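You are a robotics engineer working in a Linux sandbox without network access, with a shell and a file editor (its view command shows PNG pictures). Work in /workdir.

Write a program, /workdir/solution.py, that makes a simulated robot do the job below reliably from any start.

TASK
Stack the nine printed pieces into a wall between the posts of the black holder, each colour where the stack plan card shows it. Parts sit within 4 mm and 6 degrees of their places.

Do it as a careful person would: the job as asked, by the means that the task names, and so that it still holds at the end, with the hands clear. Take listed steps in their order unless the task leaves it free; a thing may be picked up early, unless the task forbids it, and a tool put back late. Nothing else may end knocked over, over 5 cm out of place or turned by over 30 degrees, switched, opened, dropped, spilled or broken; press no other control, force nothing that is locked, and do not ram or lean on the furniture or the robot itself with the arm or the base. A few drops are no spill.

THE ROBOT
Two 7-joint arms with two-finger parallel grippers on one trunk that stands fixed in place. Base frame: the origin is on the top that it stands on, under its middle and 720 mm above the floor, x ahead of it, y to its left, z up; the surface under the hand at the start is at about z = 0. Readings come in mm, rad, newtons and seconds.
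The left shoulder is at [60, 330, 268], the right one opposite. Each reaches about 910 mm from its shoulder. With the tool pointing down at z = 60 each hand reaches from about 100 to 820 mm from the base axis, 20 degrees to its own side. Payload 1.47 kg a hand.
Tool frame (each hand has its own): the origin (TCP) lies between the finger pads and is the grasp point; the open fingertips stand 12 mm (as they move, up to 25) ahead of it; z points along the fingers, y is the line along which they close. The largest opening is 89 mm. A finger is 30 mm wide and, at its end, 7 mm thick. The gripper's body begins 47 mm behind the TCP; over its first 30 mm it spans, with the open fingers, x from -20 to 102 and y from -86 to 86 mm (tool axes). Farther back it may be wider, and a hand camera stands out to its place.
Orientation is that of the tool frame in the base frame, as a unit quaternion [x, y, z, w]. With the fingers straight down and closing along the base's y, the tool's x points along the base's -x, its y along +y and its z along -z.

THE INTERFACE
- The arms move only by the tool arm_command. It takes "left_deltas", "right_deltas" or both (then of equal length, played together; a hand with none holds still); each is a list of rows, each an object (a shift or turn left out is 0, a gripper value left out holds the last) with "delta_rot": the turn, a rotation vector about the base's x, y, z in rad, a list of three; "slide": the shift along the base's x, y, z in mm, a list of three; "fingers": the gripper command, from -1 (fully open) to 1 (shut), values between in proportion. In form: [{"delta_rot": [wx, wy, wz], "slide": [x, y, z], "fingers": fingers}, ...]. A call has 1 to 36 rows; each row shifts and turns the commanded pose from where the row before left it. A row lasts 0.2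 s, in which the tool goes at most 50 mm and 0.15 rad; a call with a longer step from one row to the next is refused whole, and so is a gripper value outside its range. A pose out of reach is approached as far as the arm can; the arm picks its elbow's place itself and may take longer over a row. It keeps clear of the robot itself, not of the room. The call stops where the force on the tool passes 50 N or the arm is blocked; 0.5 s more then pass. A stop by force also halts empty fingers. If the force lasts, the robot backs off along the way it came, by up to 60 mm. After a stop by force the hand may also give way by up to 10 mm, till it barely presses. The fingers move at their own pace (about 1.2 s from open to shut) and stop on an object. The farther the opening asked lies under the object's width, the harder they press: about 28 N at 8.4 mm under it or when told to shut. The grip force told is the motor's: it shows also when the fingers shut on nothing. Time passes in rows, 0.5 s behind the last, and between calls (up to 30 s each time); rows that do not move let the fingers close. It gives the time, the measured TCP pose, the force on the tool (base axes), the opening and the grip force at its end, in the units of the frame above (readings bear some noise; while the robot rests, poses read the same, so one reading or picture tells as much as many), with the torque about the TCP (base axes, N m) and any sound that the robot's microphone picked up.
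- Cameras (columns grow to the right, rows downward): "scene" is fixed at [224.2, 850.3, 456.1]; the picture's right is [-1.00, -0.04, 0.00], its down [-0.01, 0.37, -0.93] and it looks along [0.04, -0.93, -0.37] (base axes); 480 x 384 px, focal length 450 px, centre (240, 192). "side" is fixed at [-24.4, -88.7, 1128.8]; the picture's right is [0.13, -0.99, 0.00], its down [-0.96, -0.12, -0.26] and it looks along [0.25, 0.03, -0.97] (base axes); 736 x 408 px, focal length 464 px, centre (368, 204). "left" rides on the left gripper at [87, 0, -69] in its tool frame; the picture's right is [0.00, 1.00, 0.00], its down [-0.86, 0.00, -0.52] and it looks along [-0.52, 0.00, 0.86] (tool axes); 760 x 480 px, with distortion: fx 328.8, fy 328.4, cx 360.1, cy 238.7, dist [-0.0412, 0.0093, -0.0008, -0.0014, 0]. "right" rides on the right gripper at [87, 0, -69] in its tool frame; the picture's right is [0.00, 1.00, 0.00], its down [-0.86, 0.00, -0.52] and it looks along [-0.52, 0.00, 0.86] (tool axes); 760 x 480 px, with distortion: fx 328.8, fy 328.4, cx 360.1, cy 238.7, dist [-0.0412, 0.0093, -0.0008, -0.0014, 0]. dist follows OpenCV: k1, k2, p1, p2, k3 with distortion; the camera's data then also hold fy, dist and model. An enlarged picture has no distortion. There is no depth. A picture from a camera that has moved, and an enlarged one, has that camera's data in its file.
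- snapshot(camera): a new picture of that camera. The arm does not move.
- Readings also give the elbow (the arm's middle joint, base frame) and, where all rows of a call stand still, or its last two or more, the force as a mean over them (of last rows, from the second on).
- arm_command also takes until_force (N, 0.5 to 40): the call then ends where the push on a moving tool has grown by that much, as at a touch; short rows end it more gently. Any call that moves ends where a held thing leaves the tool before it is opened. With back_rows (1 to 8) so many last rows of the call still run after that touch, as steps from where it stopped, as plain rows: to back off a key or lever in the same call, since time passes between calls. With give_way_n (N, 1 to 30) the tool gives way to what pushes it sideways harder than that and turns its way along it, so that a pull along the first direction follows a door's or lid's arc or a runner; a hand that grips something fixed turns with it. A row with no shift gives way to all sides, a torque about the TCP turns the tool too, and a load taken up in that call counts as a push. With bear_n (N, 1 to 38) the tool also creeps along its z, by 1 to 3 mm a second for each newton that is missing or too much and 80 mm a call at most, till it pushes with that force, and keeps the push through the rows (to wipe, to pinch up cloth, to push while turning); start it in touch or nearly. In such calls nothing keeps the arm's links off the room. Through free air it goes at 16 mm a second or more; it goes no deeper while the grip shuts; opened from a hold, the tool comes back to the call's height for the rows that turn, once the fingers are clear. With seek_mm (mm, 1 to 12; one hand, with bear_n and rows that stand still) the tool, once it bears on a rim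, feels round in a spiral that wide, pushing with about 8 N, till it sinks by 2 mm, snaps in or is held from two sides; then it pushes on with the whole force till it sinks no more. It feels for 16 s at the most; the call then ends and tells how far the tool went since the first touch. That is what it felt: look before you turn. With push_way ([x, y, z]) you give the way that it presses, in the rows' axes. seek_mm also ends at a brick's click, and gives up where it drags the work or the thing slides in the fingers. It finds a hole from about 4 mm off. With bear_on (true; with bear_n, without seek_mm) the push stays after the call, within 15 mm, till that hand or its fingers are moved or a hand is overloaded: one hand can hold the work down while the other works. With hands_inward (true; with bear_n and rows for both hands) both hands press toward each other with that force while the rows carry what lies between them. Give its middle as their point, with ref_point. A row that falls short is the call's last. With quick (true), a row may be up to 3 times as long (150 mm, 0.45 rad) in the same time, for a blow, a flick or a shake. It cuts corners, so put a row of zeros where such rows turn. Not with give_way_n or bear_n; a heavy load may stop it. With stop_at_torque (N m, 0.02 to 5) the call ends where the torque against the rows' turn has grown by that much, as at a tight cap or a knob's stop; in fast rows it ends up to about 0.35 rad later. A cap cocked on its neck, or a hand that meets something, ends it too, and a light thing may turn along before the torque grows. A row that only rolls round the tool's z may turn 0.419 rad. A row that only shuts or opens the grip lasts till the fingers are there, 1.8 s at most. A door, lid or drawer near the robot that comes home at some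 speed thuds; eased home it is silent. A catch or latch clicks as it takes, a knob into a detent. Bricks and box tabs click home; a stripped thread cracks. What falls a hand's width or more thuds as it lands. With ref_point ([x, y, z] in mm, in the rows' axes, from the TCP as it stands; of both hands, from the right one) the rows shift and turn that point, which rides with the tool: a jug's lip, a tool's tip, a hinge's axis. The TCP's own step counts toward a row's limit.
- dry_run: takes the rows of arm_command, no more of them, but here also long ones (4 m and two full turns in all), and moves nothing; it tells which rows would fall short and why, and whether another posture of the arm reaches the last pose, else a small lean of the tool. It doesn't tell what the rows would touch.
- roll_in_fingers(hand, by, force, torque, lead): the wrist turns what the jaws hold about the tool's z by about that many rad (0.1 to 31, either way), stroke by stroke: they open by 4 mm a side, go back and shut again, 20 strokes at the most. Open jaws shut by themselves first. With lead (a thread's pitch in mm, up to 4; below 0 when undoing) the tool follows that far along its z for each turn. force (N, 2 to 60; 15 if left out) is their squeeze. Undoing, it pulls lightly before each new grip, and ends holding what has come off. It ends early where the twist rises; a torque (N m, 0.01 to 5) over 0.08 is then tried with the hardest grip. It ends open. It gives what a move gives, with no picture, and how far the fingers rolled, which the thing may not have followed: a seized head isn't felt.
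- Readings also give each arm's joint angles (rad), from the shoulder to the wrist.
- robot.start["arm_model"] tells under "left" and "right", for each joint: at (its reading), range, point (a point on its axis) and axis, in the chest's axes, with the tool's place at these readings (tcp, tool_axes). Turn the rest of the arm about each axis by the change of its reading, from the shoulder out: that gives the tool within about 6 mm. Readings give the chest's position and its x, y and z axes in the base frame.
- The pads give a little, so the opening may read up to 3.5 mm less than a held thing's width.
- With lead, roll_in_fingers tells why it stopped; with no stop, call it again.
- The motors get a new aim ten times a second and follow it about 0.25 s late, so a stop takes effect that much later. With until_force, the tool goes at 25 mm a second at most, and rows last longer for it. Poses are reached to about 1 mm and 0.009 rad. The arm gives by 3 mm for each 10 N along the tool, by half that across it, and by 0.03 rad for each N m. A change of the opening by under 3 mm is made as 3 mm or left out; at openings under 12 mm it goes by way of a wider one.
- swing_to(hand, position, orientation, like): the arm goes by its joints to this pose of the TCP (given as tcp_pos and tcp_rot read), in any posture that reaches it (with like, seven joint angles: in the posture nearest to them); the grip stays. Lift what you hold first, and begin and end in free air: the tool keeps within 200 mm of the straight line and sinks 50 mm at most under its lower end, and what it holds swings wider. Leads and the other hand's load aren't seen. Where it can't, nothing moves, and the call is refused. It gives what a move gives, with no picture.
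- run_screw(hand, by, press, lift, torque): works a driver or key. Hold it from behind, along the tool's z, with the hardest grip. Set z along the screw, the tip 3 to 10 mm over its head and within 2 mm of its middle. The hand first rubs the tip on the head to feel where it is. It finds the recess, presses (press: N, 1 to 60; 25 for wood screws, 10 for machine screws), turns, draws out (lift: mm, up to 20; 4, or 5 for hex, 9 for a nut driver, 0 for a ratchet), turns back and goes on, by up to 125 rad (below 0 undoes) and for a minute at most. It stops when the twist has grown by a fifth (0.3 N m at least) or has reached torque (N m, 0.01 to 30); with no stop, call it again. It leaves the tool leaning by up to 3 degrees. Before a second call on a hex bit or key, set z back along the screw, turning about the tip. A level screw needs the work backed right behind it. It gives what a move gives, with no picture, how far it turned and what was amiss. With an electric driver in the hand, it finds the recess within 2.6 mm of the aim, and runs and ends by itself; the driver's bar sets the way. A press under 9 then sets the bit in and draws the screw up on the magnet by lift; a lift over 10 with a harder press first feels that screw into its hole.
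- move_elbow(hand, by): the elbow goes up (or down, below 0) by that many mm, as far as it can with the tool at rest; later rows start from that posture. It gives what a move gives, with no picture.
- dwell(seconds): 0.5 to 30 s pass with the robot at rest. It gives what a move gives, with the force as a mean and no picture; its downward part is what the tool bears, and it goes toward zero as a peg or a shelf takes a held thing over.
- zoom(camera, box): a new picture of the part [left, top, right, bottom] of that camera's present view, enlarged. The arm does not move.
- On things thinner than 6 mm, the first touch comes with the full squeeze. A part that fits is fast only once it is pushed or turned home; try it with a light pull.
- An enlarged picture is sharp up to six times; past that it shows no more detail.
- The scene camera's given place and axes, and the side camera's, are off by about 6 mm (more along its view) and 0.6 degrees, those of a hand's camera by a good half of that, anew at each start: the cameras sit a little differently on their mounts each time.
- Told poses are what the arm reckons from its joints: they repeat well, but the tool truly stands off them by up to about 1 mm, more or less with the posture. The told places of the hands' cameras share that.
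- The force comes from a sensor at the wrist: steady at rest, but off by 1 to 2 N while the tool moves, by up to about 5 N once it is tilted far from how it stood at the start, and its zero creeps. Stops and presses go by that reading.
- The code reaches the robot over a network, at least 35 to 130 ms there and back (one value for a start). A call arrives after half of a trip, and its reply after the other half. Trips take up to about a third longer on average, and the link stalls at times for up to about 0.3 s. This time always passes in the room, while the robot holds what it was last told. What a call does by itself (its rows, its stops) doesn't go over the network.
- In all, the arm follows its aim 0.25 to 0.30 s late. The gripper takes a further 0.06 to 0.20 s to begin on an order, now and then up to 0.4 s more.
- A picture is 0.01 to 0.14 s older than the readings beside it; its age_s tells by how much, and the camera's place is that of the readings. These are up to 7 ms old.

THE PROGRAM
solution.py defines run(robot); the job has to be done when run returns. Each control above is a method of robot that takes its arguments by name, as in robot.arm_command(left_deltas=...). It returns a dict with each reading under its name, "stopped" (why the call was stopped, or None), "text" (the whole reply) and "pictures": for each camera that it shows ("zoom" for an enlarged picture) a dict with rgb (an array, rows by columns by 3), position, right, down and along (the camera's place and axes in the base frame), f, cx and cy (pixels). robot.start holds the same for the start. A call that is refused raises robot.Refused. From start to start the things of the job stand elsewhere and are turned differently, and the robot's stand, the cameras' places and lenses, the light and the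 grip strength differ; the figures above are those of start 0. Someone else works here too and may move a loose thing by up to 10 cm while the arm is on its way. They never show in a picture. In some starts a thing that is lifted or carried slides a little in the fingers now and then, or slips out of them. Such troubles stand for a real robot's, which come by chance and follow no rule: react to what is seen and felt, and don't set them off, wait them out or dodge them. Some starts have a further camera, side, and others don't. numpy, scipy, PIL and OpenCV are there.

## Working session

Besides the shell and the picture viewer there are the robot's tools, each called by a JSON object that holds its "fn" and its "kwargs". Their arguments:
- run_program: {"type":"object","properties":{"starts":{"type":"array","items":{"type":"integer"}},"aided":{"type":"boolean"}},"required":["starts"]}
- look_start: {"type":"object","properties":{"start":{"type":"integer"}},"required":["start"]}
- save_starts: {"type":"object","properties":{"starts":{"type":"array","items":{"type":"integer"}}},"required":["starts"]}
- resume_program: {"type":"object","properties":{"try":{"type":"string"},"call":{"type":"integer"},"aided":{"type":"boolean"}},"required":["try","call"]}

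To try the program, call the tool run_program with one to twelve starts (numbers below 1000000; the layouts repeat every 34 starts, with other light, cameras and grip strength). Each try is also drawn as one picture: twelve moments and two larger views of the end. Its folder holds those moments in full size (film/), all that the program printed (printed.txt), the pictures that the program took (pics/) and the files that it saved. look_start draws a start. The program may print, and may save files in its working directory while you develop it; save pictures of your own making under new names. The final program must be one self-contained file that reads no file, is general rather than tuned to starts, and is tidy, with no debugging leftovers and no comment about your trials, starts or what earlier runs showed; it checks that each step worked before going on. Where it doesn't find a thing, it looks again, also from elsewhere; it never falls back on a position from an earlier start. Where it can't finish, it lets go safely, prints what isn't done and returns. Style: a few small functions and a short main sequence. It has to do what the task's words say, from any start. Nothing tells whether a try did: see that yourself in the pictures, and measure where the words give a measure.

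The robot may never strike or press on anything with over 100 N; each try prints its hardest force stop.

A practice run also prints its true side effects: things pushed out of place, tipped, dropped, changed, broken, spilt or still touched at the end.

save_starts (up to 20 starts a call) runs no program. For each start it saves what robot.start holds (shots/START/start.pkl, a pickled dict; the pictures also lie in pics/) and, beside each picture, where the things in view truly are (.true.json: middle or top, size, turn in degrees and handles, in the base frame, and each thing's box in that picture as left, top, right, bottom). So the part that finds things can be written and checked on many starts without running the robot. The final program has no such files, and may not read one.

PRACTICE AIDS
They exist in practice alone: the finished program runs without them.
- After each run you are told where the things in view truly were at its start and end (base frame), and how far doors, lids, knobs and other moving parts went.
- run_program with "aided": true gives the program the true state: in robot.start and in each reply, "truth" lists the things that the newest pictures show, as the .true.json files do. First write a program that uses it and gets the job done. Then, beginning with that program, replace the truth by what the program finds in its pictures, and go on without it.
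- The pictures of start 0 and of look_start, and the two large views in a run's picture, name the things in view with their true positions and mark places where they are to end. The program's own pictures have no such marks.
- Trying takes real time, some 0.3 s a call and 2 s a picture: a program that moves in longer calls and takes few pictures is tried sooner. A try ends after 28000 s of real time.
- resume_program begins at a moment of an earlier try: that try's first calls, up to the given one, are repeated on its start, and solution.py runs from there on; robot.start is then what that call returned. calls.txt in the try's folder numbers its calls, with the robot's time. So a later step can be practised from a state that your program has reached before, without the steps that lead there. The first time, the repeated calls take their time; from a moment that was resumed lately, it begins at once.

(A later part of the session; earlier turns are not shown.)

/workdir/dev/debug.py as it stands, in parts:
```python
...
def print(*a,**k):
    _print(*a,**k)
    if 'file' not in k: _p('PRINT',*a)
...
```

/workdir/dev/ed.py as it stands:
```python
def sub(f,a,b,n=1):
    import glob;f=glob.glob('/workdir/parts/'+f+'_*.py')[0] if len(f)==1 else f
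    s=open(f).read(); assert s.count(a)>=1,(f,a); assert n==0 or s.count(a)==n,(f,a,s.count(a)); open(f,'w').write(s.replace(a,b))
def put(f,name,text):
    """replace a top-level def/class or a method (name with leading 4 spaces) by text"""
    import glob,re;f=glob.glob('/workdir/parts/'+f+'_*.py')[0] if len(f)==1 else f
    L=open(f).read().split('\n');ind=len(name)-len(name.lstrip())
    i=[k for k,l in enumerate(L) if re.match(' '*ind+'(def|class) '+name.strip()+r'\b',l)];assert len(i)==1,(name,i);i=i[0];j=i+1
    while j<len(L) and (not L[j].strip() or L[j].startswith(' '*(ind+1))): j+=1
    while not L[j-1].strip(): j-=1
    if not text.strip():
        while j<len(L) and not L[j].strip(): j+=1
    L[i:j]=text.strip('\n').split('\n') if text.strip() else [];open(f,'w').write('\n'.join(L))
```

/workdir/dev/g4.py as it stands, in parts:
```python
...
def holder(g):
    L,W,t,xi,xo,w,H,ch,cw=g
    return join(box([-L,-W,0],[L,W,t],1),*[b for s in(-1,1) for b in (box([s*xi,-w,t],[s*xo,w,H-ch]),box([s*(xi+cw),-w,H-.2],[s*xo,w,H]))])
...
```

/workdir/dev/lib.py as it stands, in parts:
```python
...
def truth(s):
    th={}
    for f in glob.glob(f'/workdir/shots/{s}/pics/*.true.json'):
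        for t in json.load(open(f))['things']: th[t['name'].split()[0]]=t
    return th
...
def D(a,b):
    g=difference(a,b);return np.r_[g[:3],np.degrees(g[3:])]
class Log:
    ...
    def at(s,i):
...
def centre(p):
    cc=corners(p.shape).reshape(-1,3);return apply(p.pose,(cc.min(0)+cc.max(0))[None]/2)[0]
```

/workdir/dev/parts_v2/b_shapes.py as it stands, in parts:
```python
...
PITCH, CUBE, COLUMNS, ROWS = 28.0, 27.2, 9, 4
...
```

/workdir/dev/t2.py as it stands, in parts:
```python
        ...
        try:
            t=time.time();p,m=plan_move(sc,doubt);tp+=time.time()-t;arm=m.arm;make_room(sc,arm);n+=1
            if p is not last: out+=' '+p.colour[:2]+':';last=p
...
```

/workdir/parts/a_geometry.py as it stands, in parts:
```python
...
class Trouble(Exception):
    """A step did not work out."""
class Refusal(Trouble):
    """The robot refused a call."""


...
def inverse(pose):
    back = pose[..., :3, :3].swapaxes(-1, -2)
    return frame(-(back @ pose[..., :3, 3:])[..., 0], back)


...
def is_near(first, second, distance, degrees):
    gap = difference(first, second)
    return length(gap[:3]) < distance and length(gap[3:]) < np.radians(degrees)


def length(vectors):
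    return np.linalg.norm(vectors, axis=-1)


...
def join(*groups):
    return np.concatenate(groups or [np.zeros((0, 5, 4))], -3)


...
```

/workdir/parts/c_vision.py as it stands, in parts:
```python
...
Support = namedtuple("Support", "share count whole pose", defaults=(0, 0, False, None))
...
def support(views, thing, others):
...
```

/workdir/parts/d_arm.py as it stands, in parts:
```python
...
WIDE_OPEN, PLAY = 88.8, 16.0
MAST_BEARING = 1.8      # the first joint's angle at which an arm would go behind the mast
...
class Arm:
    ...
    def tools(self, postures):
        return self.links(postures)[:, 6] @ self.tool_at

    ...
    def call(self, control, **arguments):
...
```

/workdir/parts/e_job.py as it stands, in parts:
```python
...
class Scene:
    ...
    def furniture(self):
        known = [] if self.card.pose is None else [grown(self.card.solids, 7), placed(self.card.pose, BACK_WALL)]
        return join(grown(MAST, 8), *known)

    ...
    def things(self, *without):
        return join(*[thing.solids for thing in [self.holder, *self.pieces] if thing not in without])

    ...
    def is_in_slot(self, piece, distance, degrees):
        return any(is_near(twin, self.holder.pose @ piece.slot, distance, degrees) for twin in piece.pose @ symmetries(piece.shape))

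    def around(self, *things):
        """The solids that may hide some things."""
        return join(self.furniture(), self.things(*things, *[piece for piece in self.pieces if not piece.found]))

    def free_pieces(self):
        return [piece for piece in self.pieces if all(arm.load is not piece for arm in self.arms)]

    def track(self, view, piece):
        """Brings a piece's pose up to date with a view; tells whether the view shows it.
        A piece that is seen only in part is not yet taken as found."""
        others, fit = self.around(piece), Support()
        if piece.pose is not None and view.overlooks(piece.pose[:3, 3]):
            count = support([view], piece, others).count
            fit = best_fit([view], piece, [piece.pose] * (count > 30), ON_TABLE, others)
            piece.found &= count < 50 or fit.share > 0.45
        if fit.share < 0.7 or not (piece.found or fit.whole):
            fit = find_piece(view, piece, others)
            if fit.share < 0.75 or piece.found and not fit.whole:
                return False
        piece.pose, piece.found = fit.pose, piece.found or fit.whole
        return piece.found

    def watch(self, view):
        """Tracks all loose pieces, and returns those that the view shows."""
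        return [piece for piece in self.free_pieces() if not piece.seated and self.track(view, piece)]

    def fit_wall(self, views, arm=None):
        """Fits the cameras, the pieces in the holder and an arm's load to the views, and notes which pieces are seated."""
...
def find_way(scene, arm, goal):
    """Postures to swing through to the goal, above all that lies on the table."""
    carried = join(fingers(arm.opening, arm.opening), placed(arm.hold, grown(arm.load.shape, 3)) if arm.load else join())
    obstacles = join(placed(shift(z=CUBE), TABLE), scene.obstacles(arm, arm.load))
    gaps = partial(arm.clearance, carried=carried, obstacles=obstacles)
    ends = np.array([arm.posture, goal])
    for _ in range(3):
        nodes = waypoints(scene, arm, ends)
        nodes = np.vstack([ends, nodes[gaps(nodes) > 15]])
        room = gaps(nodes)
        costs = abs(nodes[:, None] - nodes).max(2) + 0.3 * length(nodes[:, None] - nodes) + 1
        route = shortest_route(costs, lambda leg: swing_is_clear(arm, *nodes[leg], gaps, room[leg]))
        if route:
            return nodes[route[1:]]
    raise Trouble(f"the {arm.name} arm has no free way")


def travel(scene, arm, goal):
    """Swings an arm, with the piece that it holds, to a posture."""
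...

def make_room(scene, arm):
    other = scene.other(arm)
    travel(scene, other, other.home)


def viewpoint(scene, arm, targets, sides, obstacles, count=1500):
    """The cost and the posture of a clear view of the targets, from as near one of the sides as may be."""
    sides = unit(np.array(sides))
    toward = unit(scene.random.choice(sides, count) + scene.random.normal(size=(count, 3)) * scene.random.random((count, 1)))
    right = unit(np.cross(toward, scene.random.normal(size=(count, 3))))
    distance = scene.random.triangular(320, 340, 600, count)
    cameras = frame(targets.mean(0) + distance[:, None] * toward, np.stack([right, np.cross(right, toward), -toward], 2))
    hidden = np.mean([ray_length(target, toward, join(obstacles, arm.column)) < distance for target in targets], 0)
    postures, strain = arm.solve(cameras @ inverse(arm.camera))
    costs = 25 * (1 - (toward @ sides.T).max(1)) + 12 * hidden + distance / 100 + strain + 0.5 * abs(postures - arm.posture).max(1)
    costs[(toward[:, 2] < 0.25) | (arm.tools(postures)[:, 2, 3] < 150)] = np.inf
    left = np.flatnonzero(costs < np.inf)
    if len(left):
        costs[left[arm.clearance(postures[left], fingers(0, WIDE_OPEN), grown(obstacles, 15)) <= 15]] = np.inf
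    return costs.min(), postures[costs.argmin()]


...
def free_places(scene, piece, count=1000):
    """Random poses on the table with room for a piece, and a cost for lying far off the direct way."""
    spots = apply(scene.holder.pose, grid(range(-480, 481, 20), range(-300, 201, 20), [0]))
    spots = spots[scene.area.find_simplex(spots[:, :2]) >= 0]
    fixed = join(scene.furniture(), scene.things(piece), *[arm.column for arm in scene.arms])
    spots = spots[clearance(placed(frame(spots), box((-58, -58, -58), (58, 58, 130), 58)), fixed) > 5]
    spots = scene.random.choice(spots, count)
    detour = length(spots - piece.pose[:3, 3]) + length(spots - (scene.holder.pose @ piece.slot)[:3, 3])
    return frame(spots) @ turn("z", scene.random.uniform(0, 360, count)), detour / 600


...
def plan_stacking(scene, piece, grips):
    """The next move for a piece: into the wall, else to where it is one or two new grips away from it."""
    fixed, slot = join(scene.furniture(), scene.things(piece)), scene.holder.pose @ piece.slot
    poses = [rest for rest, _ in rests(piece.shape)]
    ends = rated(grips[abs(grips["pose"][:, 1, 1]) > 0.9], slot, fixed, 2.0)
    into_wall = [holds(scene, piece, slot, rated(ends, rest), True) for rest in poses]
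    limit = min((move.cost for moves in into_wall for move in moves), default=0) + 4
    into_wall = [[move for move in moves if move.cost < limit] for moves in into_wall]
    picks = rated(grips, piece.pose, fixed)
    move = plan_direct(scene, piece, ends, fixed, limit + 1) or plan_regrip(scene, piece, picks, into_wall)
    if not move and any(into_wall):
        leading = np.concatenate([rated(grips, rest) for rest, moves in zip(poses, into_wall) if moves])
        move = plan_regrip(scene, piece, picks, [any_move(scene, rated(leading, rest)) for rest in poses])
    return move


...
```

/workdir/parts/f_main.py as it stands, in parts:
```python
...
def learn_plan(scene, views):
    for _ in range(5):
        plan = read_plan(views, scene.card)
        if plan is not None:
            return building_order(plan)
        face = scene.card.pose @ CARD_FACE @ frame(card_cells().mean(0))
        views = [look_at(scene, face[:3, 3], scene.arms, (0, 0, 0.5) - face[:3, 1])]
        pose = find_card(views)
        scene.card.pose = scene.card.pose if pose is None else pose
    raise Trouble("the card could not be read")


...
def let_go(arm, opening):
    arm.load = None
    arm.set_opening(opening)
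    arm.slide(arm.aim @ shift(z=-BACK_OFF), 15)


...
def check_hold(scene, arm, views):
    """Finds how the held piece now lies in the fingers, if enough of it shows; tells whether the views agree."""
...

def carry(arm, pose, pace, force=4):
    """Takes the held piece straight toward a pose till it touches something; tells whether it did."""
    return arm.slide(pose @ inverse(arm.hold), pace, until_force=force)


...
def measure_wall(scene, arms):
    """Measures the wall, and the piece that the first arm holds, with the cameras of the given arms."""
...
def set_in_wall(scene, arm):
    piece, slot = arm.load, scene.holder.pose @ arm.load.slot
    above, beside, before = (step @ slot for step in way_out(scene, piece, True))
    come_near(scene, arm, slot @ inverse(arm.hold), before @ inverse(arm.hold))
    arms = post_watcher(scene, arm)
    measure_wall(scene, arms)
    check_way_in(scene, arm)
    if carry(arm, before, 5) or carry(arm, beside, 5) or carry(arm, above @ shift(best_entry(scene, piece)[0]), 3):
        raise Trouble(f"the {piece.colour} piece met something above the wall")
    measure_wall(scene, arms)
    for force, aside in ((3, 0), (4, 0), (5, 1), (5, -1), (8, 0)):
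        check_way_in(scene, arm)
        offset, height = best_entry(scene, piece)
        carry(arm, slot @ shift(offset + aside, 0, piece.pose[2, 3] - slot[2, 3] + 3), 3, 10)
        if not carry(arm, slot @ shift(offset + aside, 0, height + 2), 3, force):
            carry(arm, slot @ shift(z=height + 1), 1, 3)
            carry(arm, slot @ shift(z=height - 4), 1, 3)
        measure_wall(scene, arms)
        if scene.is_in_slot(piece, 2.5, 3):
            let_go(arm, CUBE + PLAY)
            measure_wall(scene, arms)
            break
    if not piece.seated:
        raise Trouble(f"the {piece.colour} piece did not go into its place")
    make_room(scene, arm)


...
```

```bash
cd /workdir/dev && python - <<'E'
from ed import *
sub('a','''    """The robot refused a call."""''','''    """A step could not be begun; nothing has moved."""''')
sub('e','''    raise Trouble(f"the {arm.name} arm has no free way")''','''    raise Refusal(f"the {arm.name} arm has no free way")''')
sub('e','''    for _ in range(3):
        nodes = waypoints''','''    for _ in range(5):
        nodes = waypoints''')
put('e','make_room','''
def make_room(scene, arm):
    """Sends the other arm home; where this one bars the way, it goes home first."""
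    other = scene.other(arm)
    try:
        travel(scene, other, other.home)
    except Refusal:
        travel(scene, arm, arm.home)
        travel(scene, other, other.home)
''')
sub('e','''    costs[(toward[:, 2] < 0.25) | (arm.tools(postures)[:, 2, 3] < 150)] = np.inf''','''    costs[(toward[:, 2] < 0.25) | (arm.tools(postures)[:, 2, 3] < 150) | (postures[:, 0] > MAST_BEARING - 0.5)] = np.inf''')
E
(timeout 560 python t2.py 0 0 32 12 0 1 2 3 4 5 > /tmp/a.txt 2>&1 &  timeout 560 python t2.py 0 0 25 26 27 28 29 30 31 33 > /tmp/b.txt 2>&1; wait); cat /tmp/a.txt /tmp/b.txt
```

```text
32 44/57s 23  te:l55l13L+4 or:l13l13l48R+3 re:l13l27L+4 pi:r34r27R+5 wh:r48R+4 gr:r29R-6 ye:l27L-8 pu:r41R-8 bl:l41L+5 
12 43/50s 22  te:l55l13L+6 or:l13l48R+6 re:l13l27L+6 pi:r48r27R+5 wh:r48R+6 gr:l29L+6 ye:l27L+7 pu:r41R-6 bl:l41L+6 
0 42/56s 22  te:l55r13L+5 or:l48R+6 re:r13l13l27L-8 pi:r48r27R+4 wh:r34R+7 gr:l29L+6 ye:r27R+5 pu:r41R+7 bl:l41L+2 
1 40/48s 21  te:l55l13L+7 or:l20L-9 re:r13r27R+7 pi:r48r27R+6 wh:r34R+7 gr:l29L+6 ye:l27L+6 pu:r41R+6 bl:l41L+6 
2 37/45s 21  te:l55l13L+5 or:l13l20L-8 re:l29L+6 pi:r48r27R+6 wh:r34R+5 gr:l29L+6 ye:r27R+7 pu:r41R+6 bl:l41L+5 
3 29/34s 21  te:l55l13L+6 or:l48L+7 re:l13l27L+7 pi:l48l27L+7 wh:r34L+7 gr:l29L+6 ye:l27L+7 pu:r41L+6 bl:l34L+7 
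4 28/35s 19  te:l55L+5 or:l20L+6 re:r29L+6 pi:r34r27L+6 wh:l34L+0 gr:l29L+5 ye:l27L+7 pu:r41L+6 bl:l34L+5 
5 38/46s 21  te:l55l13L+7 or:r20R+7 re:r13r27R+6 pi:r48r27R+6 wh:r34R+6 gr:l29L-8 ye:r27R+7 pu:r41R+7 bl:l41L+6 
25 40/49s 20  te:l55r13R+6 or:r20R+6 re:r27R+6 pi:r48r27R+6 wh:r34R+6 gr:l29L+6 ye:l27L+7 pu:r41R-8 bl:l41L+6 
26 44/51s 22  te:l55l13L+6 or:r48R+5 re:l13l27L+6 pi:r34r27R+6 wh:r34R+6 gr:r29R+7 ye:r27R+6 pu:r41R-8 bl:l13l34L+6 
27 44/52s 22  te:l55l13R+7 or:l13l20L+7 re:r13l27L+7 pi:r48r27R+6 wh:r34R+7 gr:l29L+7 ye:l27L+6 pu:r41R+6 bl:l41L+6 
28 40/48s 21  te:l55l13L+6 or:r20R+6 re:l13l27L+7 pi:r48r27R-7 wh:r34R+5 gr:l29L-8 ye:r27R+6 pu:r41R+6 bl:l41L+7 
29 44/50s 23  te:l55l13L+6 or:l20L+7 re:l13l27L+7 pi:r48r27R-8 wh:r13r34L+7 gr:l29L+7 ye:l27L+7 pu:l13l41L+6 bl:l34L+7 
31 29/37s 21  te:l55L+6 or:l13l48L+6 re:l13l27L+5 pi:l34l27L+6 wh:l34L+6 gr:l29L+6 ye:l27L+5 pu:r41L+3 bl:l41L+6 
33 33/42s 23  te:l55l13L-8 or:l13l48R+6 re:l13l27L+6 pi:r48r27R+6 wh:r34R+7 gr:l13l27R+6 ye:r27R+6 pu:r41R+7 bl:l41R+5 
```

```bash
cd /workdir/dev && for f in t1 t10 t11 t13 t14 t17 t18 t19 t20 t23 show2 show3; do echo "## $f"; cat $f.py; done; python - <<'E'
from lib import *
g=Log(13,1033);print(len(g.L));print(g.L[20]['truth'][:3])
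E
```

```text
## t1
import pickle,time,sys,json,glob
exec(''.join(open(f'parts/{n}.py').read() for n in('a_geometry','b_shapes','c_vision')))
np.set_printoptions(precision=1,suppress=True,linewidth=170)
from col import truth
PAL=np.array([[180,100,255],[0,0,255],[0,128,255],[0,255,255],[0,200,0],[160,160,0],[255,60,0],[160,0,120],[255,255,255],[0,0,0],[90,110,130]],'u1')
def xyh(T): return np.r_[T[:2,3],np.degrees(np.arctan2(T[1,0],T[0,0]))]
ims=[];L={}
for s in range(int(sys.argv[1]),int(sys.argv[2])):
    d=pickle.load(open(f'shots/{s}/start.pkl','rb'));th=truth(s);t=time.time();V={}
    for c,p in d['pictures'].items():
        bl=MAST
        if c in('left','right'):
            bl=join(bl,placed(frame(d[c+'_tcp_pos'],Rotation.from_quat(d[c+'_tcp_rot']).as_matrix()),join(*[box((-19,k*41,-60),(19,k*62,15)) for k in(-1,1)])))
        if c!='side': V[c]=View(p,table_colour(p['rgb']),bl)
    vs=list(V.values());card=Thing('white',CARD,find_card(vs))
    if card.pose is None: print(s,'no card');continue
    H=find_holder(vs,card);plan=read_plan(vs,card);t1=time.time()-t
    e=xyh(card.pose@shift(y=96.5))-np.r_[th['stack']['centre'][:2],th['stack']['yaw']] if 'stack' in th else None
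    out=''
    P=np.array([[dict(P='purple',T='teal',O='orange',K='pink',G='green',R='red',B='blue',W='white',Y='yellow')[c] for c in r] for r in['PTTTTOOOK','PPGRROKKK','PBGGRRWYY','BBBGWWWYY']])
    for c in('left','right'):
        for col in COLOURS:
            pc=piece_from_plan(col,P);T=find_piece(V[c],pc,join(grown(card.solids,6),placed(card.pose,BACK_WALL),Thing('black',HOLDER,H).solids))
            if T is not None:
                cc=corners(pc.shape).reshape(-1,3);er=apply(T,(cc.min(0)+cc.max(0))[None]/2)[0]-th[col]['centre'];out+=' %s%.0f/%.0f'%(col[:2],length(er),abs((xyh(T)[2]-th[col]['yaw']+45)%90-45))+('' if abs(T[2,1])>.9 else 'UP')
    print(s,e,None if H is None else xyh(H),plan is not None and (plan==P).all(),'%.1f %.1f'%(t1,time.time()-t-t1),out)
    L[s]=(card.pose,H)
    if s in(3,9,10,13): ims+=[PAL[V[c].labels] for c in('left','right')]
pickle.dump(L,open('dev/layouts.pkl','wb'))
if ims: cv2.imwrite('dev/m.png',cv2.resize(np.vstack([np.hstack(ims[i:i+4]) for i in(0,4)]),None,fx=.6,fy=.6,interpolation=cv2.INTER_AREA))
## t10
from lib import *
import lib
SL=grid((0,-7,7),(0,7,-7),(0,-12,12,-24,24));SL=SL[np.argsort(length(SL/(7,7,12)),kind='stable')]
SLIPS=shift(SL[:,0],0,SL[:,1])@turn('y',SL[:,2])
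rng=np.random.default_rng(1);R=[]
for st in sys.argv[2:]:
  g=Log(sys.argv[1],st)
  for i,e in enumerate(g.L):
    if e['where']!='set_on_table': continue
    v=g.at(i);p=g.piece;arm=g.arm;fr=freedom(arm.pose,IN_FINGERS)
    if p.colour not in g.truth: continue
    t=time.time();s0,p0=best_fit([v],p,[p.pose],fr);s1,p1=best_fit([v],p,arm.pose@SLIPS@arm.hold,fr);t=time.time()-t
    x,z,a=rng.uniform(-1,1,3)*(8,8,24)
    s2,p2=best_fit([v],p,arm.pose@SLIPS@shift(x,0,z)@turn('y',a)@arm.hold,fr)
    def f(T): return np.r_[((centre(replace(p,pose=T))-g.truth[p.colour]['centre'])@arm.pose[:3,:3])[::2],D(arm.hold,inverse(arm.pose)@T)[4]]
    print(st,i,p.colour[:4],'%.1fs'%t,'%.2f'%s0,f(p0),'%.2f'%s1,f(p1),'%.2f'%s2,f(p2),'BAD' if not is_near(p1,p2,2.5,3) else '',flush=True)
## t11
from lib import *
import lib
_eo=edge_offsets;SKIP=0;GR=0
def eo(view,thing,others,reach):
    p,n,o,z=_eo(view,thing,others,reach)
    if len(p): z=z+GR*(z>.45)+SKIP*is_inside(p+6*n,grown(view.blockers,1))
    return p,n,o,z
lib.edge_offsets=eo;R=[]
for st in '0 2 6 7 8 9 10'.split():
  g=Log(11,st)
  for i,e in enumerate(g.L):
    if e['where']!='set_on_table' or (st,i)==('6',119): continue
    v=g.at(i);p=g.piece;arm=g.arm;r=[]
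    for SKIP,GR,pr in((0,0,.08),(1,0,.08),(1,.4,.08),(0,0,.01),(1,0,.01),(1,0,.02)):
        t=replace(p);adjust([v],{t:freedom(arm.pose,(4,1.5,4,.006,pr,.006))})
        r.append([length((centre(t)-g.truth[p.colour]['centre'])),abs(D(arm.hold,inverse(arm.pose)@t.pose)[4])])
    R.append(r)
np.set_printoptions(precision=2);print(np.percentile(R,[50,80,95,100],axis=0).transpose(2,1,0))
## t13
from lib import *
# in-hand: support at no-slip vs best multi-start, against truth
x,z,a=grid((0,-7,7),(0,7,-7,14),(0,-12,12,-24,24)).T
for st in sys.argv[2:]:
  g=Log(sys.argv[1],st)
  for i,e in enumerate(g.L):
    if not e['where'].endswith('set_on_table'): continue
    v=g.at(i);p=g.piece;arm=g.arm
    if p.colour not in g.truth or arm.hold is None: continue
    s0,p0=best_fit([v],p,[p.pose],freedom(arm.pose,IN_FINGERS))
    if s0>.88: continue
    s1,p1=best_fit([v],p,arm.pose@shift(x,0,z)@turn('y',a)@arm.hold,freedom(arm.pose,SLIPPED))
    def f(T): return None if T is None else np.r_[((centre(replace(p,pose=T))-g.truth[p.colour]['centre'])@arm.pose[:3,:3])[::2],D(arm.hold,inverse(arm.pose)@T)[4]]
    print(st,i,p.colour[:4],'%.2f'%s0,f(p0),'%.2f'%s1,f(p1),support([v],p,join())[1],flush=True)
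## t14
from lib import *
import lib
from scipy.spatial.transform import Rotation as Ro
O=frame(rotation=Ro.create_group('O').as_matrix())
def rivals(shape):
    c=shape[:,:3,3];out={}
    for R in O:
        r=apply(R,c)
        for a in c:
            for b in r:
                m=r+a-b
                if (length(m[:,None]-c).min(1)<1).sum()==3: out[tuple(sorted(map(tuple,np.rint(m-c[0]).astype(int))))]=shift(*(a-b))@R
    return list(out.values())
def percube(v,p,others):
    pts,n,off,noise=edge_offsets(v,p,others,1.5);S=p.solids
    if not len(pts): return None
    m=np.nan_to_num(1/(1+(off/noise/2)**4))
    d=length(pts[:,None]-S[:,:3,3]);cube=d.argmin(1);shared=np.sort(d,1)[:,1]-d.min(1)<2
    loc=(pts-S[cube,:3,3])@p.pose[:3,:3];way=unit(v.eye-pts)@p.pose[:3,:3]
    P=pts[:,None]+(np.sign(loc)[:,:,None]*np.eye(3)*3-np.sign(loc)[:,None]*(1-np.eye(3))*2)@p.pose[:3,:3].T
    slant=np.where((abs(loc)>12.4)&~is_inside(P,S),np.sign(loc)*way,-1).max(1)
    inner=np.array(LABELS)[v.sample(v.labels,pts-3*n)]
    return np.c_[cube,m,slant,shared,inner==p.colour,noise]
if __name__=='__main__':
  R=[]
  for st in sys.argv[2:]:
    g=Log(13,st);RV={c:rivals(p.shape) for c,p in g.P.items()}
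    for i,e in enumerate(g.L):
        if e['where'].endswith('set_on_table') or 'measure' in e['where'] and i%3: continue
        v=g.at(i)
        for c,p in g.P.items():
            if p.pose is None or c not in g.truth or not v.overlooks(p.pose[:3,3]) or length(centre(p)-g.truth[c]['centre'])>4: continue
            o=g.sc.around(p)
            if support([v],p,o)[1]<30: continue
            t=replace(p);adjust([v],{t:ON_TABLE if p.pose[2,3]<57 and not p.seated else ANYHOW/6},o,(3,1.5,1.5))
            R.append((st,i,e['where'],c,p.seated,percube(v,t,o),[percube(v,replace(t,pose=t.pose@r),o) for r in RV[c] if apply(t.pose@r,p.shape[:,:3,3])[:,2].min()>10]))
  pickle.dump(R,open(f'/tmp/pc{sys.argv[1]}.pkl','wb'))
## t17
from lib import *
np.set_printoptions(precision=2,sign=' ',floatmode='fixed')
H=[(282,-50,-90),(332,-50,-90),(332,200,-90),(332,300,-90),(376.1,188.9,-135),(376.1,-188.9,-45)]
def trueH(T):
    h=min(H,key=lambda h:length(xyh(T)-h));return shift(*h[:2])@turn('z',h[2])
if __name__=='__main__':
 for st in sys.argv[2:]:
  g=Log(sys.argv[1],st);M={}
  for name in('left','right'):
    I=[i for i,e in enumerate(g.L) if e['arm']==name and ('look_at' in e['where'] or 'measure' in e['where'] and 'measure' not in g.L[i-2]['where'])]
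    m0=[e for e in g.L if e['arm']==name][-1]['mount'];V=[]
    for i in I: g.L[i]['mount']=m0;v=g.at(i);v.blockers=join(v.blockers,g.sc.things(g.sc.holder));V.append(v)
    h=g.sc.holder;h.pose=trueH(h.pose)
    m=adjust(V,{h:FIXED},join(),(8,6,5,4,3,2,1.5,1.5),ARM_ERROR*2,MOUNT_ERROR);M[name]=m0@m
    c=h.pose[:3,3]+(0,0,50);res=np.array([apply(v.pose@inverse(v.told@m),c[None])[0]-c for v in V])
    print(st,name[0],len(V),'corr',D(np.eye(4),m),'resid sd',res.std(0),'max',abs(res).max(0),'sup %.2f'%support(V,h,join())[0],flush=True)
  pickle.dump(M,open(f'/tmp/mount{st}.pkl','wb'))
## t18
from t17 import *
g=Log(13,sys.argv[1]);ims=[]
for name in('left','right'):
    I=[i for i,e in enumerate(g.L) if e['arm']==name and ('look_at' in e['where'] or 'measure' in e['where'] and 'measure' not in g.L[i-2]['where'])]
    m0=[e for e in g.L if e['arm']==name][-1]['mount']
    for i in I:
        g.L[i]['mount']=m0;v=g.at(i);v.blockers=join(v.blockers,g.sc.things(g.sc.holder))
        h=g.sc.holder;h.pose=trueH(h.pose);s0=support([v],h,join())
        adjust([v],{h:FIXED},join(),(8,6,5,4,3,2,1.5,1.5),ARM_ERROR*2);c=h.pose[:3,3]+(0,0,50);r=apply(v.pose@inverse(v.told),c[None])[0]-c
        s1=support([v],h,join())
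        if length(r)>1.5 or s1[0]<.85: print(name[0],i,g.L[i]['where'][-18:],v.eye.round(),'%.2f/%d %.2f/%d'%(s0+s1),r)
        if str(i) in sys.argv[2:]: ims.append(draw(v,[h],2))
if ims: sheet(ims,1)
## t19
from t17 import *
ims=[]
for st,i,cr in((1036,35,(430,180,620,370)),(1040,76,(400,60,590,250)),(1036,26,(60,150,250,340))):
    g=Log(13,st);v=g.at(i)
    h=g.sc.holder;h.pose=trueH(h.pose);v.blockers=join(v.blockers,g.sc.things(h))
    im=draw(v,[],3);p,n,o,z=edge_offsets(v,h,join(),5)
    for P,c in((p,(255,255,255)),((p+n*o[:,None])[o==o],(0,0,255))):
        for u in (v.project(P)+.5)*3-.5: cv2.circle(im,tuple(np.rint(u).astype(int).tolist()),1,c,-1)
    ims.append(im[cr[1]*3:cr[3]*3,cr[0]*3:cr[2]*3])
sheet(ims,3)
## t20
from t17 import *
import lib
# offline recalibration, then per-view holder residuals
_eo=edge_offsets;MODE=int(sys.argv[1])
def eo(view,thing,others,reach):
    if thing.colour!='black' or MODE==0: return _eo(view,thing,others,reach)
    r=_eo(view,thing,others,reach);k=r[0][:,2]>4
    return tuple(x[k] for x in r)
lib.edge_offsets=eo
def recal(g,name):
    I=[i for i,e in enumerate(g.L) if e['arm']==name and 'calibrate' in e['where']][-3:];V=[g.at(i) for i in I];g.at(I[-1]+1);sc=g.sc
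    th=[sc.holder]+[p for p in sc.pieces if p.found and support(V,p,join())[1]>30]
    m=adjust(V,dict.fromkeys(th,ON_TABLE),sc.furniture(),(12,9,6,4,3,2,1.5,1.5),ARM_ERROR,MOUNT_ERROR)
    return m,sc.holder.pose,support(V,sc.holder,sc.around(sc.holder))[0]
if __name__=='__main__':
 for st in sys.argv[2:]:
  g=Log(13,st);out={}
  for name in('left','right'):
    m,Hh,s=out[name]=recal(g,name);res=[];S=[]
    for i in [i for i,e in enumerate(g.L) if e['arm']==name and ('inspect' in e['where'] or 'measure' in e['where'] and 'measure' not in g.L[i-2]['where'])]:
        g.L[i]['mount']=m;v=g.at(i);h=g.sc.holder;h.pose=Hh;o=g.sc.things(h)
        adjust([v],{h:FIXED},o,(8,6,5,4,3,2,1.5,1.5),ARM_ERROR*2);c=Hh[:3,3]+(0,0,50);res.append(apply(v.pose@inverse(v.told),c[None])[0]-c);S.append(support([v],h,o)[0])
    res=np.array(res);print(st,name[0],'H',D(trueH(Hh),Hh)[[0,1,5]],'%.2f'%s,'mean',res.mean(0),'sd',res.std(0),'max %.1f sup %.2f %.2f'%(length(res).max(),np.mean(S),min(S)),flush=True)
  pickle.dump(out,open(f'/tmp/cal{st}.pkl','wb'))
## t23
from lib import *
g=Log(13,1033);g.at(len(g.L)-1);sc=g.sc;p=g.P['purple'];print(p.pose)
for a in sc.arms: a.home=choose_home(sc,a)
G=make_grips(p.shape);picks=rated(G,p.pose,join(sc.furniture(),sc.things(p)));V=varied(picks);print(len(G),len(picks),len(V))
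for arm in sc.arms:
  T=p.pose@V['pose'];q,s=arm.solve(T);ob=sc.obstacles(arm,p,True)[1:]
  print(arm.name,np.isfinite(s).sum())
  for k in np.flatnonzero(s<np.inf):
    goals=np.array([T[k],T[k]@shift(z=-70),shift(z=100)@T[k]@shift(z=-70),shift(z=50)@T[k]]);r,st=arm.solve(goals,q[k]);room=finger_room(V[k:k+1])[0]
    print('  ',T[k,:3,2]*10,T[k,:3,0]*10,q[k],st,arm.clearance(r,room,ob),arm.clearance(r,room,join()))
## show2
from lib import *
# show2.py cols scale run:start:idx,idx-idx ...   (draws the believed pose of the current piece)
ims=[]
for a in sys.argv[3:]:
    r,s,ii=a.split(':');g=Log(r,s)
    for i in [i for b in ii.split(',') for i in range(int(b.split('-')[0]),int(b.split('-')[-1])+1)]:
        v=g.at(i);im=(255*np.clip(v.rgb[...,::-1]/255,0,1)**.7).astype('u1').copy()
        if g.piece is not None and g.piece.pose is not None and os.environ.get('DRAW','1')=='1':
            for u in v.project(edges(g.piece.solids,v.eye,0)[0]): cv2.circle(im,tuple(np.rint(u).astype(int).tolist()),1,(255,255,255) if g.piece.colour!='white' else (255,0,0),-1)
        k=float(sys.argv[2]);im=cv2.resize(im,None,fx=k,fy=k,interpolation=cv2.INTER_AREA)
        t=g.truth.get(g.e['piece'])
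        if t: print(s,i,g.e['where'][-24:],g.e['piece'],t['centre'],t['yaw'],t.get('tilt'),t.get('foot_top_z'),'believed',centre(g.piece))
        cv2.putText(im,f"{s} {i} {g.e['where'][-22:]}",(4,im.shape[0]-6),0,.5,(255,255,255),1);ims.append(im)
sheet(ims,int(sys.argv[1]))
## show3
from lib import *
# show3.py cols scale run:start:idx,..  fit_wall on the listed views and draw
ims=[]
for a in sys.argv[3:]:
    r,s,ii=a.split(':');g=Log(r,s);I=[int(x) for x in ii.split(',')];V=[g.at(i) for i in I];tr=dict(g.truth);g.at(I[0]);tr.update(g.truth)
    g.sc.fit_wall(V)
    th=[g.sc.holder]+[p for p in g.sc.pieces if g.sc.is_in_slot(p,10,15) or p is g.piece]
    for p in th[1:]: print(s,p.colour,p.seated,D(p.slot,inverse(g.sc.holder.pose)@p.pose),['%.2f/%d'%support([v],p,g.sc.around(p)) for v in V],(tr[p.colour]['centre'],tr[p.colour]['tilt'],(centre(p)-tr[p.colour]['centre'])@g.sc.holder.pose[:3,:3]) if p.colour in tr else '')
    for v in V: print('   view',D(v.told,v.pose));ims.append(cv2.resize(draw(v,th),None,fx=float(sys.argv[2])/2,fy=float(sys.argv[2])/2,interpolation=cv2.INTER_AREA))
sheet(ims,int(sys.argv[1]))
136
[{'name': 'teal straight piece', 'centre': [406.0, 219.0, 22.0], 'size': [111.0, 27.0, 27.0], 'yaw': 45.0, 'tilt': 90, 'foot_top_z': [8.0, 36.0]}, {'name': 'purple t-shaped piece', 'centre': [31.0, 122.0, 14.0], 'size': [55.0, 83.0, 27.0], 'yaw': 70.0, 'tilt': 0, 'foot_top_z': [0.0, 27.0]}, {'name': 'orange l-shaped piece', 'centre': [615.0, 368.0, 14.0], 'size': [83.0, 55.0, 27.0], 'yaw': 155.0, 'tilt': 0, 'foot_top_z': [0.0, 27.0]}]
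```

```bash
cd /workdir/dev && cat > r1.py <<'E'
from lib import *
# r1.py run starts...: replay watch() and fit_wall() on logged views, report disagreements with the truth
for st in sys.argv[2:]:
    g=Log(sys.argv[1],st);t0=time.time();n=0;skip=-1
    for i,e in enumerate(g.L):
        w=e['where']
        if i==skip or not e['pieces']: continue
        v=g.at(i);sc=g.sc
        err=lambda p:length(centre(p)-g.truth[p.colour]['centre']) if p.colour in g.truth and p.pose is not None else np.nan
        if 'measure' in w or 'inspect' in w:
            V=[v]
            if i+1<len(g.L) and g.L[i+1]['where']==w and ('inspect' in w or g.L[i+1]['arm']!=e['arm']):
                V.append(g.at(i+1));tr=g.truth;g.at(i);g.truth.update(tr);skip=i+1
            was={p:p.seated for p in sc.pieces};arm=g.arm
            sc.fit_wall(V)
            if arm.load:
                h=arm.hold;ok=check_hold(sc,arm,V)
                if not ok or not is_near(h,arm.hold,4,3): print(st,i,'HOLD',ok,arm.load.colour,D(h,arm.hold),'err %.1f'%err(arm.load))
            sc.fit_wall(V,arm if arm.load else None)
            if arm.load and err(arm.load)>3.5: print(st,i,'LOADERR',arm.load.colour,'%.1f'%err(arm.load))
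            for p in sc.free_pieces():
                if not p.seated and (was[p] or sc.is_in_slot(p,10,15)):
                    print(st,i,w[-12:],len(V),'UNSEATED' if was[p] else 'UNPROVEN',p.colour,'%.2f %d %d'%support(V,p,sc.around(p))[:3],D(p.slot,inverse(sc.holder.pose)@p.pose),'err %.1f'%err(p),flush=True)
            continue
        before={p:(p.found,err(p)) for p in sc.pieces}
        seen=sc.watch(v);n+=1
        for p in sc.free_pieces():
            if p.seated: continue
            tag=None
            if p in seen and err(p)>(6 if 'calib' not in w else 14): tag='WRONG'
            elif before[p][0] and before[p][1]<5 and not p.found: tag='LOST'
            elif w.endswith('confirm') and p is g.piece and p not in seen: tag='UNCONFIRMED'
            if tag: print(st,i,w[-20:],tag,p.colour,'was %.1f now %.1f'%(before[p][1],err(p)),'%.2f %d %d'%support([v],p,sc.around(p))[:3],flush=True)
    print(st,'done',n,'%.0fs'%(time.time()-t0),flush=True)
E
(timeout 570 python r1.py 13 1032 1033 1035 1036 1037 1038 > /tmp/a.txt 2>&1 &  timeout 570 python r1.py 13 1039 1040 1041 1042 1043 1044 > /tmp/b.txt 2>&1; wait); cat /tmp/a.txt /tmp/b.txt
```

```text
1032 2 ey/calibrate/look_at WRONG purple was nan now 18.2 0.80 139 1
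1032 18 set_on_table WRONG yellow was 3.2 now 6.2 0.86 44 0
1032 97 measure_wall 2 UNSEATED red -0.08 121 0 [-1.1  0.4 -0.6  0.8  0.1  0.7] err 1.3
1032 97 measure_wall 2 UNSEATED pink 0.02 104 0 [-0.8 -0.3 -0.1  2.  -0.4  0.3] err 1.7
1032 97 measure_wall 2 UNPROVEN white 0.94 150 0 [-0.6 -0.9 -0.2 -0.7 -0.5  0.2] err 0.7
1032 done 80 117s
1033 52 set_on_table/confirm UNCONFIRMED pink was 28.2 now 28.2 -0.34 116 0
1033 56 stock/search/look_at WRONG white was 7.6 now 6.4 0.98 58 0
1033 57 stock/search/look_at WRONG white was 6.4 now 6.3 0.81 171 1
1033 60 pick/confirm UNCONFIRMED pink was 27.2 now 27.2 0.47 66 0
1033 63 set_on_table/confirm UNCONFIRMED pink was 20.5 now 20.5 0.22 66 0
1033 done 62 67s
1035 135 measure_wall 2 UNSEATED green -0.08 103 0 [ 0.6 -0.5 -0.5  0.2  0.7  0.3] err 0.7
1035 135 measure_wall 2 UNSEATED purple -0.64 84 0 [-0.3 -0.6  0.3 -0.   0.3  0.4] err 0.4
1035 135 measure_wall 2 UNPROVEN blue 0.96 120 0 [ 0.6 -0.2 -0.8 -0.5  0.9  0.1] err 0.5
1035 done 65 58s
1036 5 ey/calibrate/look_at LOST white was 3.2 now 3.2 -0.43 63 0
1036 56 set_on_table WRONG purple was 1.8 now 6.4 0.93 70 1
1036 58 set_on_table/confirm WRONG purple was 6.4 now 9.4 0.97 37 0
1036 59 pick/confirm WRONG white was 2.6 now 6.1 0.90 97 1
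1036 63 pick/confirm WRONG white was 6.3 now 9.1 0.85 41 0
1036 77 LOADERR pink 4.4
1036 79 LOADERR pink 4.8
1036 81 LOADERR pink 4.1
1036 91 pick/confirm WRONG purple was 5.8 now 8.4 0.75 68 0
1036 118 HOLD True yellow [-0.2 -0.4  6.7 -0.2  0.5  0.1] err 0.8
1036 140 HOLD True purple [ 5.5  0.7  1.   0.   2.1 -0.1] err 1.2
1036 done 71 137s
1037 62 set_on_table/confirm UNCONFIRMED pink was 38.9 now 2.9 0.82 44 0
1037 74 HOLD True pink [ 1.2 -0.5  4.1  0.1  1.5 -0.1] err 0.9
1037 85 set_on_table/confirm UNCONFIRMED white was 6.3 now 19.0 0.88 50 0
1037 88 pick/confirm WRONG white was 19.0 now 19.0 0.87 83 0
1037 89 HOLD False white [0. 0. 0. 0. 0. 0.] err 12.6
1037 89 LOADERR white 13.0
1037 91 HOLD False white [0. 0. 0. 0. 0. 0.] err 15.8
1037 91 LOADERR white 16.1
1037 93 LOADERR white 17.7
1037 110 wall/look_at 2 UNPROVEN white 0.39 286 0 [-0.8  3.9 -1.   1.3 -0.2  1.2] err 20.1
1037 112 pick/confirm WRONG white was 20.2 now 20.6 0.99 76 0
1037 139 HOLD True yellow [ 0.6  0.7 10.1  0.  -0.5 -0.2] err 1.3
1037 done 81 122s
1038 3 ey/calibrate/look_at LOST white was 2.0 now 2.0 -0.18 114 0
1038 52 set_on_table/confirm UNCONFIRMED pink was 16.9 now 16.9 -0.38 76 0
1038 98 measure_wall 2 UNSEATED red -0.18 143 0 [ 0.1  0.5 -0.8  0.3 -0.1 -0.1] err 0.2
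1038 98 measure_wall 2 UNSEATED pink 0.46 78 0 [ 0.2 -0.3  0.1  1.6 -0.6 -0.3] err 0.6
1038 98 measure_wall 2 UNPROVEN white 0.95 149 0 [-0.2  0.4 -0.6  0.2 -0.3 -0.2] err 0.2
1039 done 61 84s
1040 0 ey/calibrate/look_at WRONG pink was nan now 20.0 0.86 158 1
1040 2 ey/calibrate/look_at LOST orange was 2.3 now 2.3 0.07 65 0
1040 94 measure_wall 2 UNSEATED teal -0.23 35 0 [ 0.5  0.7  0.7  0.3 -0.1  0.1] err 0.7
1040 94 measure_wall 2 UNSEATED red -0.40 45 0 [ 0.6  0.4 -0.4  0.5  0.1  0.4] err 0.6
1040 94 measure_wall 2 UNPROVEN green 0.92 85 0 [-0.2  0.   0.1 -0.   2.3 -0.4] err 1.1
1040 124 LOADERR purple 5.7
1040 done 67 79s
1041 done 70 73s
1042 done 61 70s
1043 53 set_on_table WRONG purple was 3.8 now 6.7 0.90 37 0
1043 54 set_on_table/confirm UNCONFIRMED pink was 31.9 now 31.9 -0.36 85 0
1043 106 HOLD True yellow [-0.8  0.6  6.6 -0.   0.5  0.2] err 0.5
1043 done 71 84s
1044 93 measure_wall 2 UNSEATED red -0.33 50 0 [-1.2  0.5 -1.   0.3  0.4  0.1] err 1.7
1044 93 measure_wall 2 UNPROVEN green 0.89 83 0 [ 0.2 -0.2 -0.8  0.   0.4  0.1] err 0.3
1044 done 62 78s
```

```bash
cd /workdir/dev && python - <<'E'
from ed import *
put('e','    around','''
    def around(self, *things):
        """The solids that may hide some things or be in their way."""
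        return join(self.furniture(), self.things(*things))
''')
sub('e','''        others, fit = self.around(piece), Support()
''','''        others, fit = self.around(piece, *self.missing()), Support()
''')
sub('e','''    def free_pieces(self):''','''    def missing(self):
        return [piece for piece in self.pieces if not piece.found]

    def free_pieces(self):''')
sub('e','join(scene.furniture(), scene.things(piece), *[arm','join(scene.around(piece), *[arm')
sub('e','join(scene.furniture(), scene.things(piece))','scene.around(piece)',2)
sub('f','''            let_go(arm, CUBE + PLAY)
            measure_wall(scene, arms)
            break
    if not piece.seated:
        raise Trouble(f"the {piece.colour} piece did not go into its place")
    make_room(scene, arm)
''','''            let_go(arm, CUBE + PLAY)
            piece.seated = True
            measure_wall(scene, arms)
            make_room(scene, arm)
            return
    raise Trouble(f"the {piece.colour} piece did not go into its place")
''')
sub('f','def carry(arm, pose, pace, force=4):','def carry(arm, pose, pace, force=6):')
sub('show3.py',"%support([v],p,g.sc.around(p))","%support([v],p,g.sc.around(p))[:2]")
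sub('r1.py',"was={p:p.seated","if 'measure' in w and not g.arm.load: g.piece.seated=True\n            was={p:p.seated")
E
python show3.py 2 1 13:1040:124,125; grep -A6 "pic 124 " ../runs/013_start1040/trace.txt | cut -c1-220
```

```text
1040 teal True [ 0.6  0.6  0.7  0.4 -0.3 -0.1] ['0.00/0', '0.94/60'] ([405.0, 218.0, 22.0], 90, array([-1.4,  0.7,  0.3]))
1040 orange True [ 0.5  0.6  0.5 -0.1  0.3 -0.4] ['0.00/0', '0.98/72'] ([336.0, 149.0, 36.0], 90, array([-1.1,  0.2, -0. ]))
1040 red True [ 0.9  0.4 -0.4  0.4  0.   0.2] ['0.00/0', '0.86/93'] ([376.0, 188.0, 63.0], 90, array([-0.8, -0.3,  0.2]))
1040 pink True [ 0.3  0.5  0.6  0.9 -0.8 -0. ] ['0.00/0', '0.87/84'] ([316.0, 130.0, 36.0], 90, array([-0.8,  0.8,  0.1]))
1040 white True [ 0.4  0.1 -0.5  0.3 -0.4  0.1] ['0.93/9', '1.00/121'] ([356.0, 169.0, 91.0], 90, array([-0.9, -0. ,  0. ]))
1040 green True [ 0.6  0.1 -0.   0.1  1.  -0.4] ['0.87/27', '0.81/106'] ([405.0, 218.0, 77.0], 90, array([-1.4,  0.2,  0.6]))
1040 yellow True [-0.3 -0.4 -0.7 -0.1 -0.3 -0. ] ['0.00/0', '0.96/128'] ([307.0, 120.0, 91.0], 90, array([-1. , -0.9, -0.1]))
1040 purple False [ 1.  -0.2  7.6  0.1  0.2  0. ] ['0.56/15', '0.80/16'] ([446.0, 258.0, 51.0], 90, array([ 0.2, -0.5,  6.2]))
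   view [ 1.  -1.2  0.4 -0.  -0.  -0. ]
   view [ 0.3 -0.7  0.  -0.  -0.   0. ]
  #465 pic 124 snapshot set_in_wall/measure_wall
  #466 pic 125 zoom set_in_wall/measure_wall
      wall tea 0.94/60 ora 0.98/72 red 0.85/95 pin 0.86/85 whi 0.99/130 gre 0.81/133 yel 0.96/128 pur? 0.73/31
      SLIP True [-2.06 -0.26  7.5  -0.04  3.24 -0.  ] 0.94 26
      wall tea 0.93/59 ora 0.98/72 red 0.86/94 pin 0.86/85 whi 0.99/130 gre 0.82/133 yel 0.96/128 pur? 0.95/30
      MEASURE 2 slot off [-0.45  0.1   0.15  0.06 -3.02 -0.02] vs truth [-1.21 -0.2  -0.89]
      entry [ 0.1 -0.2]
```

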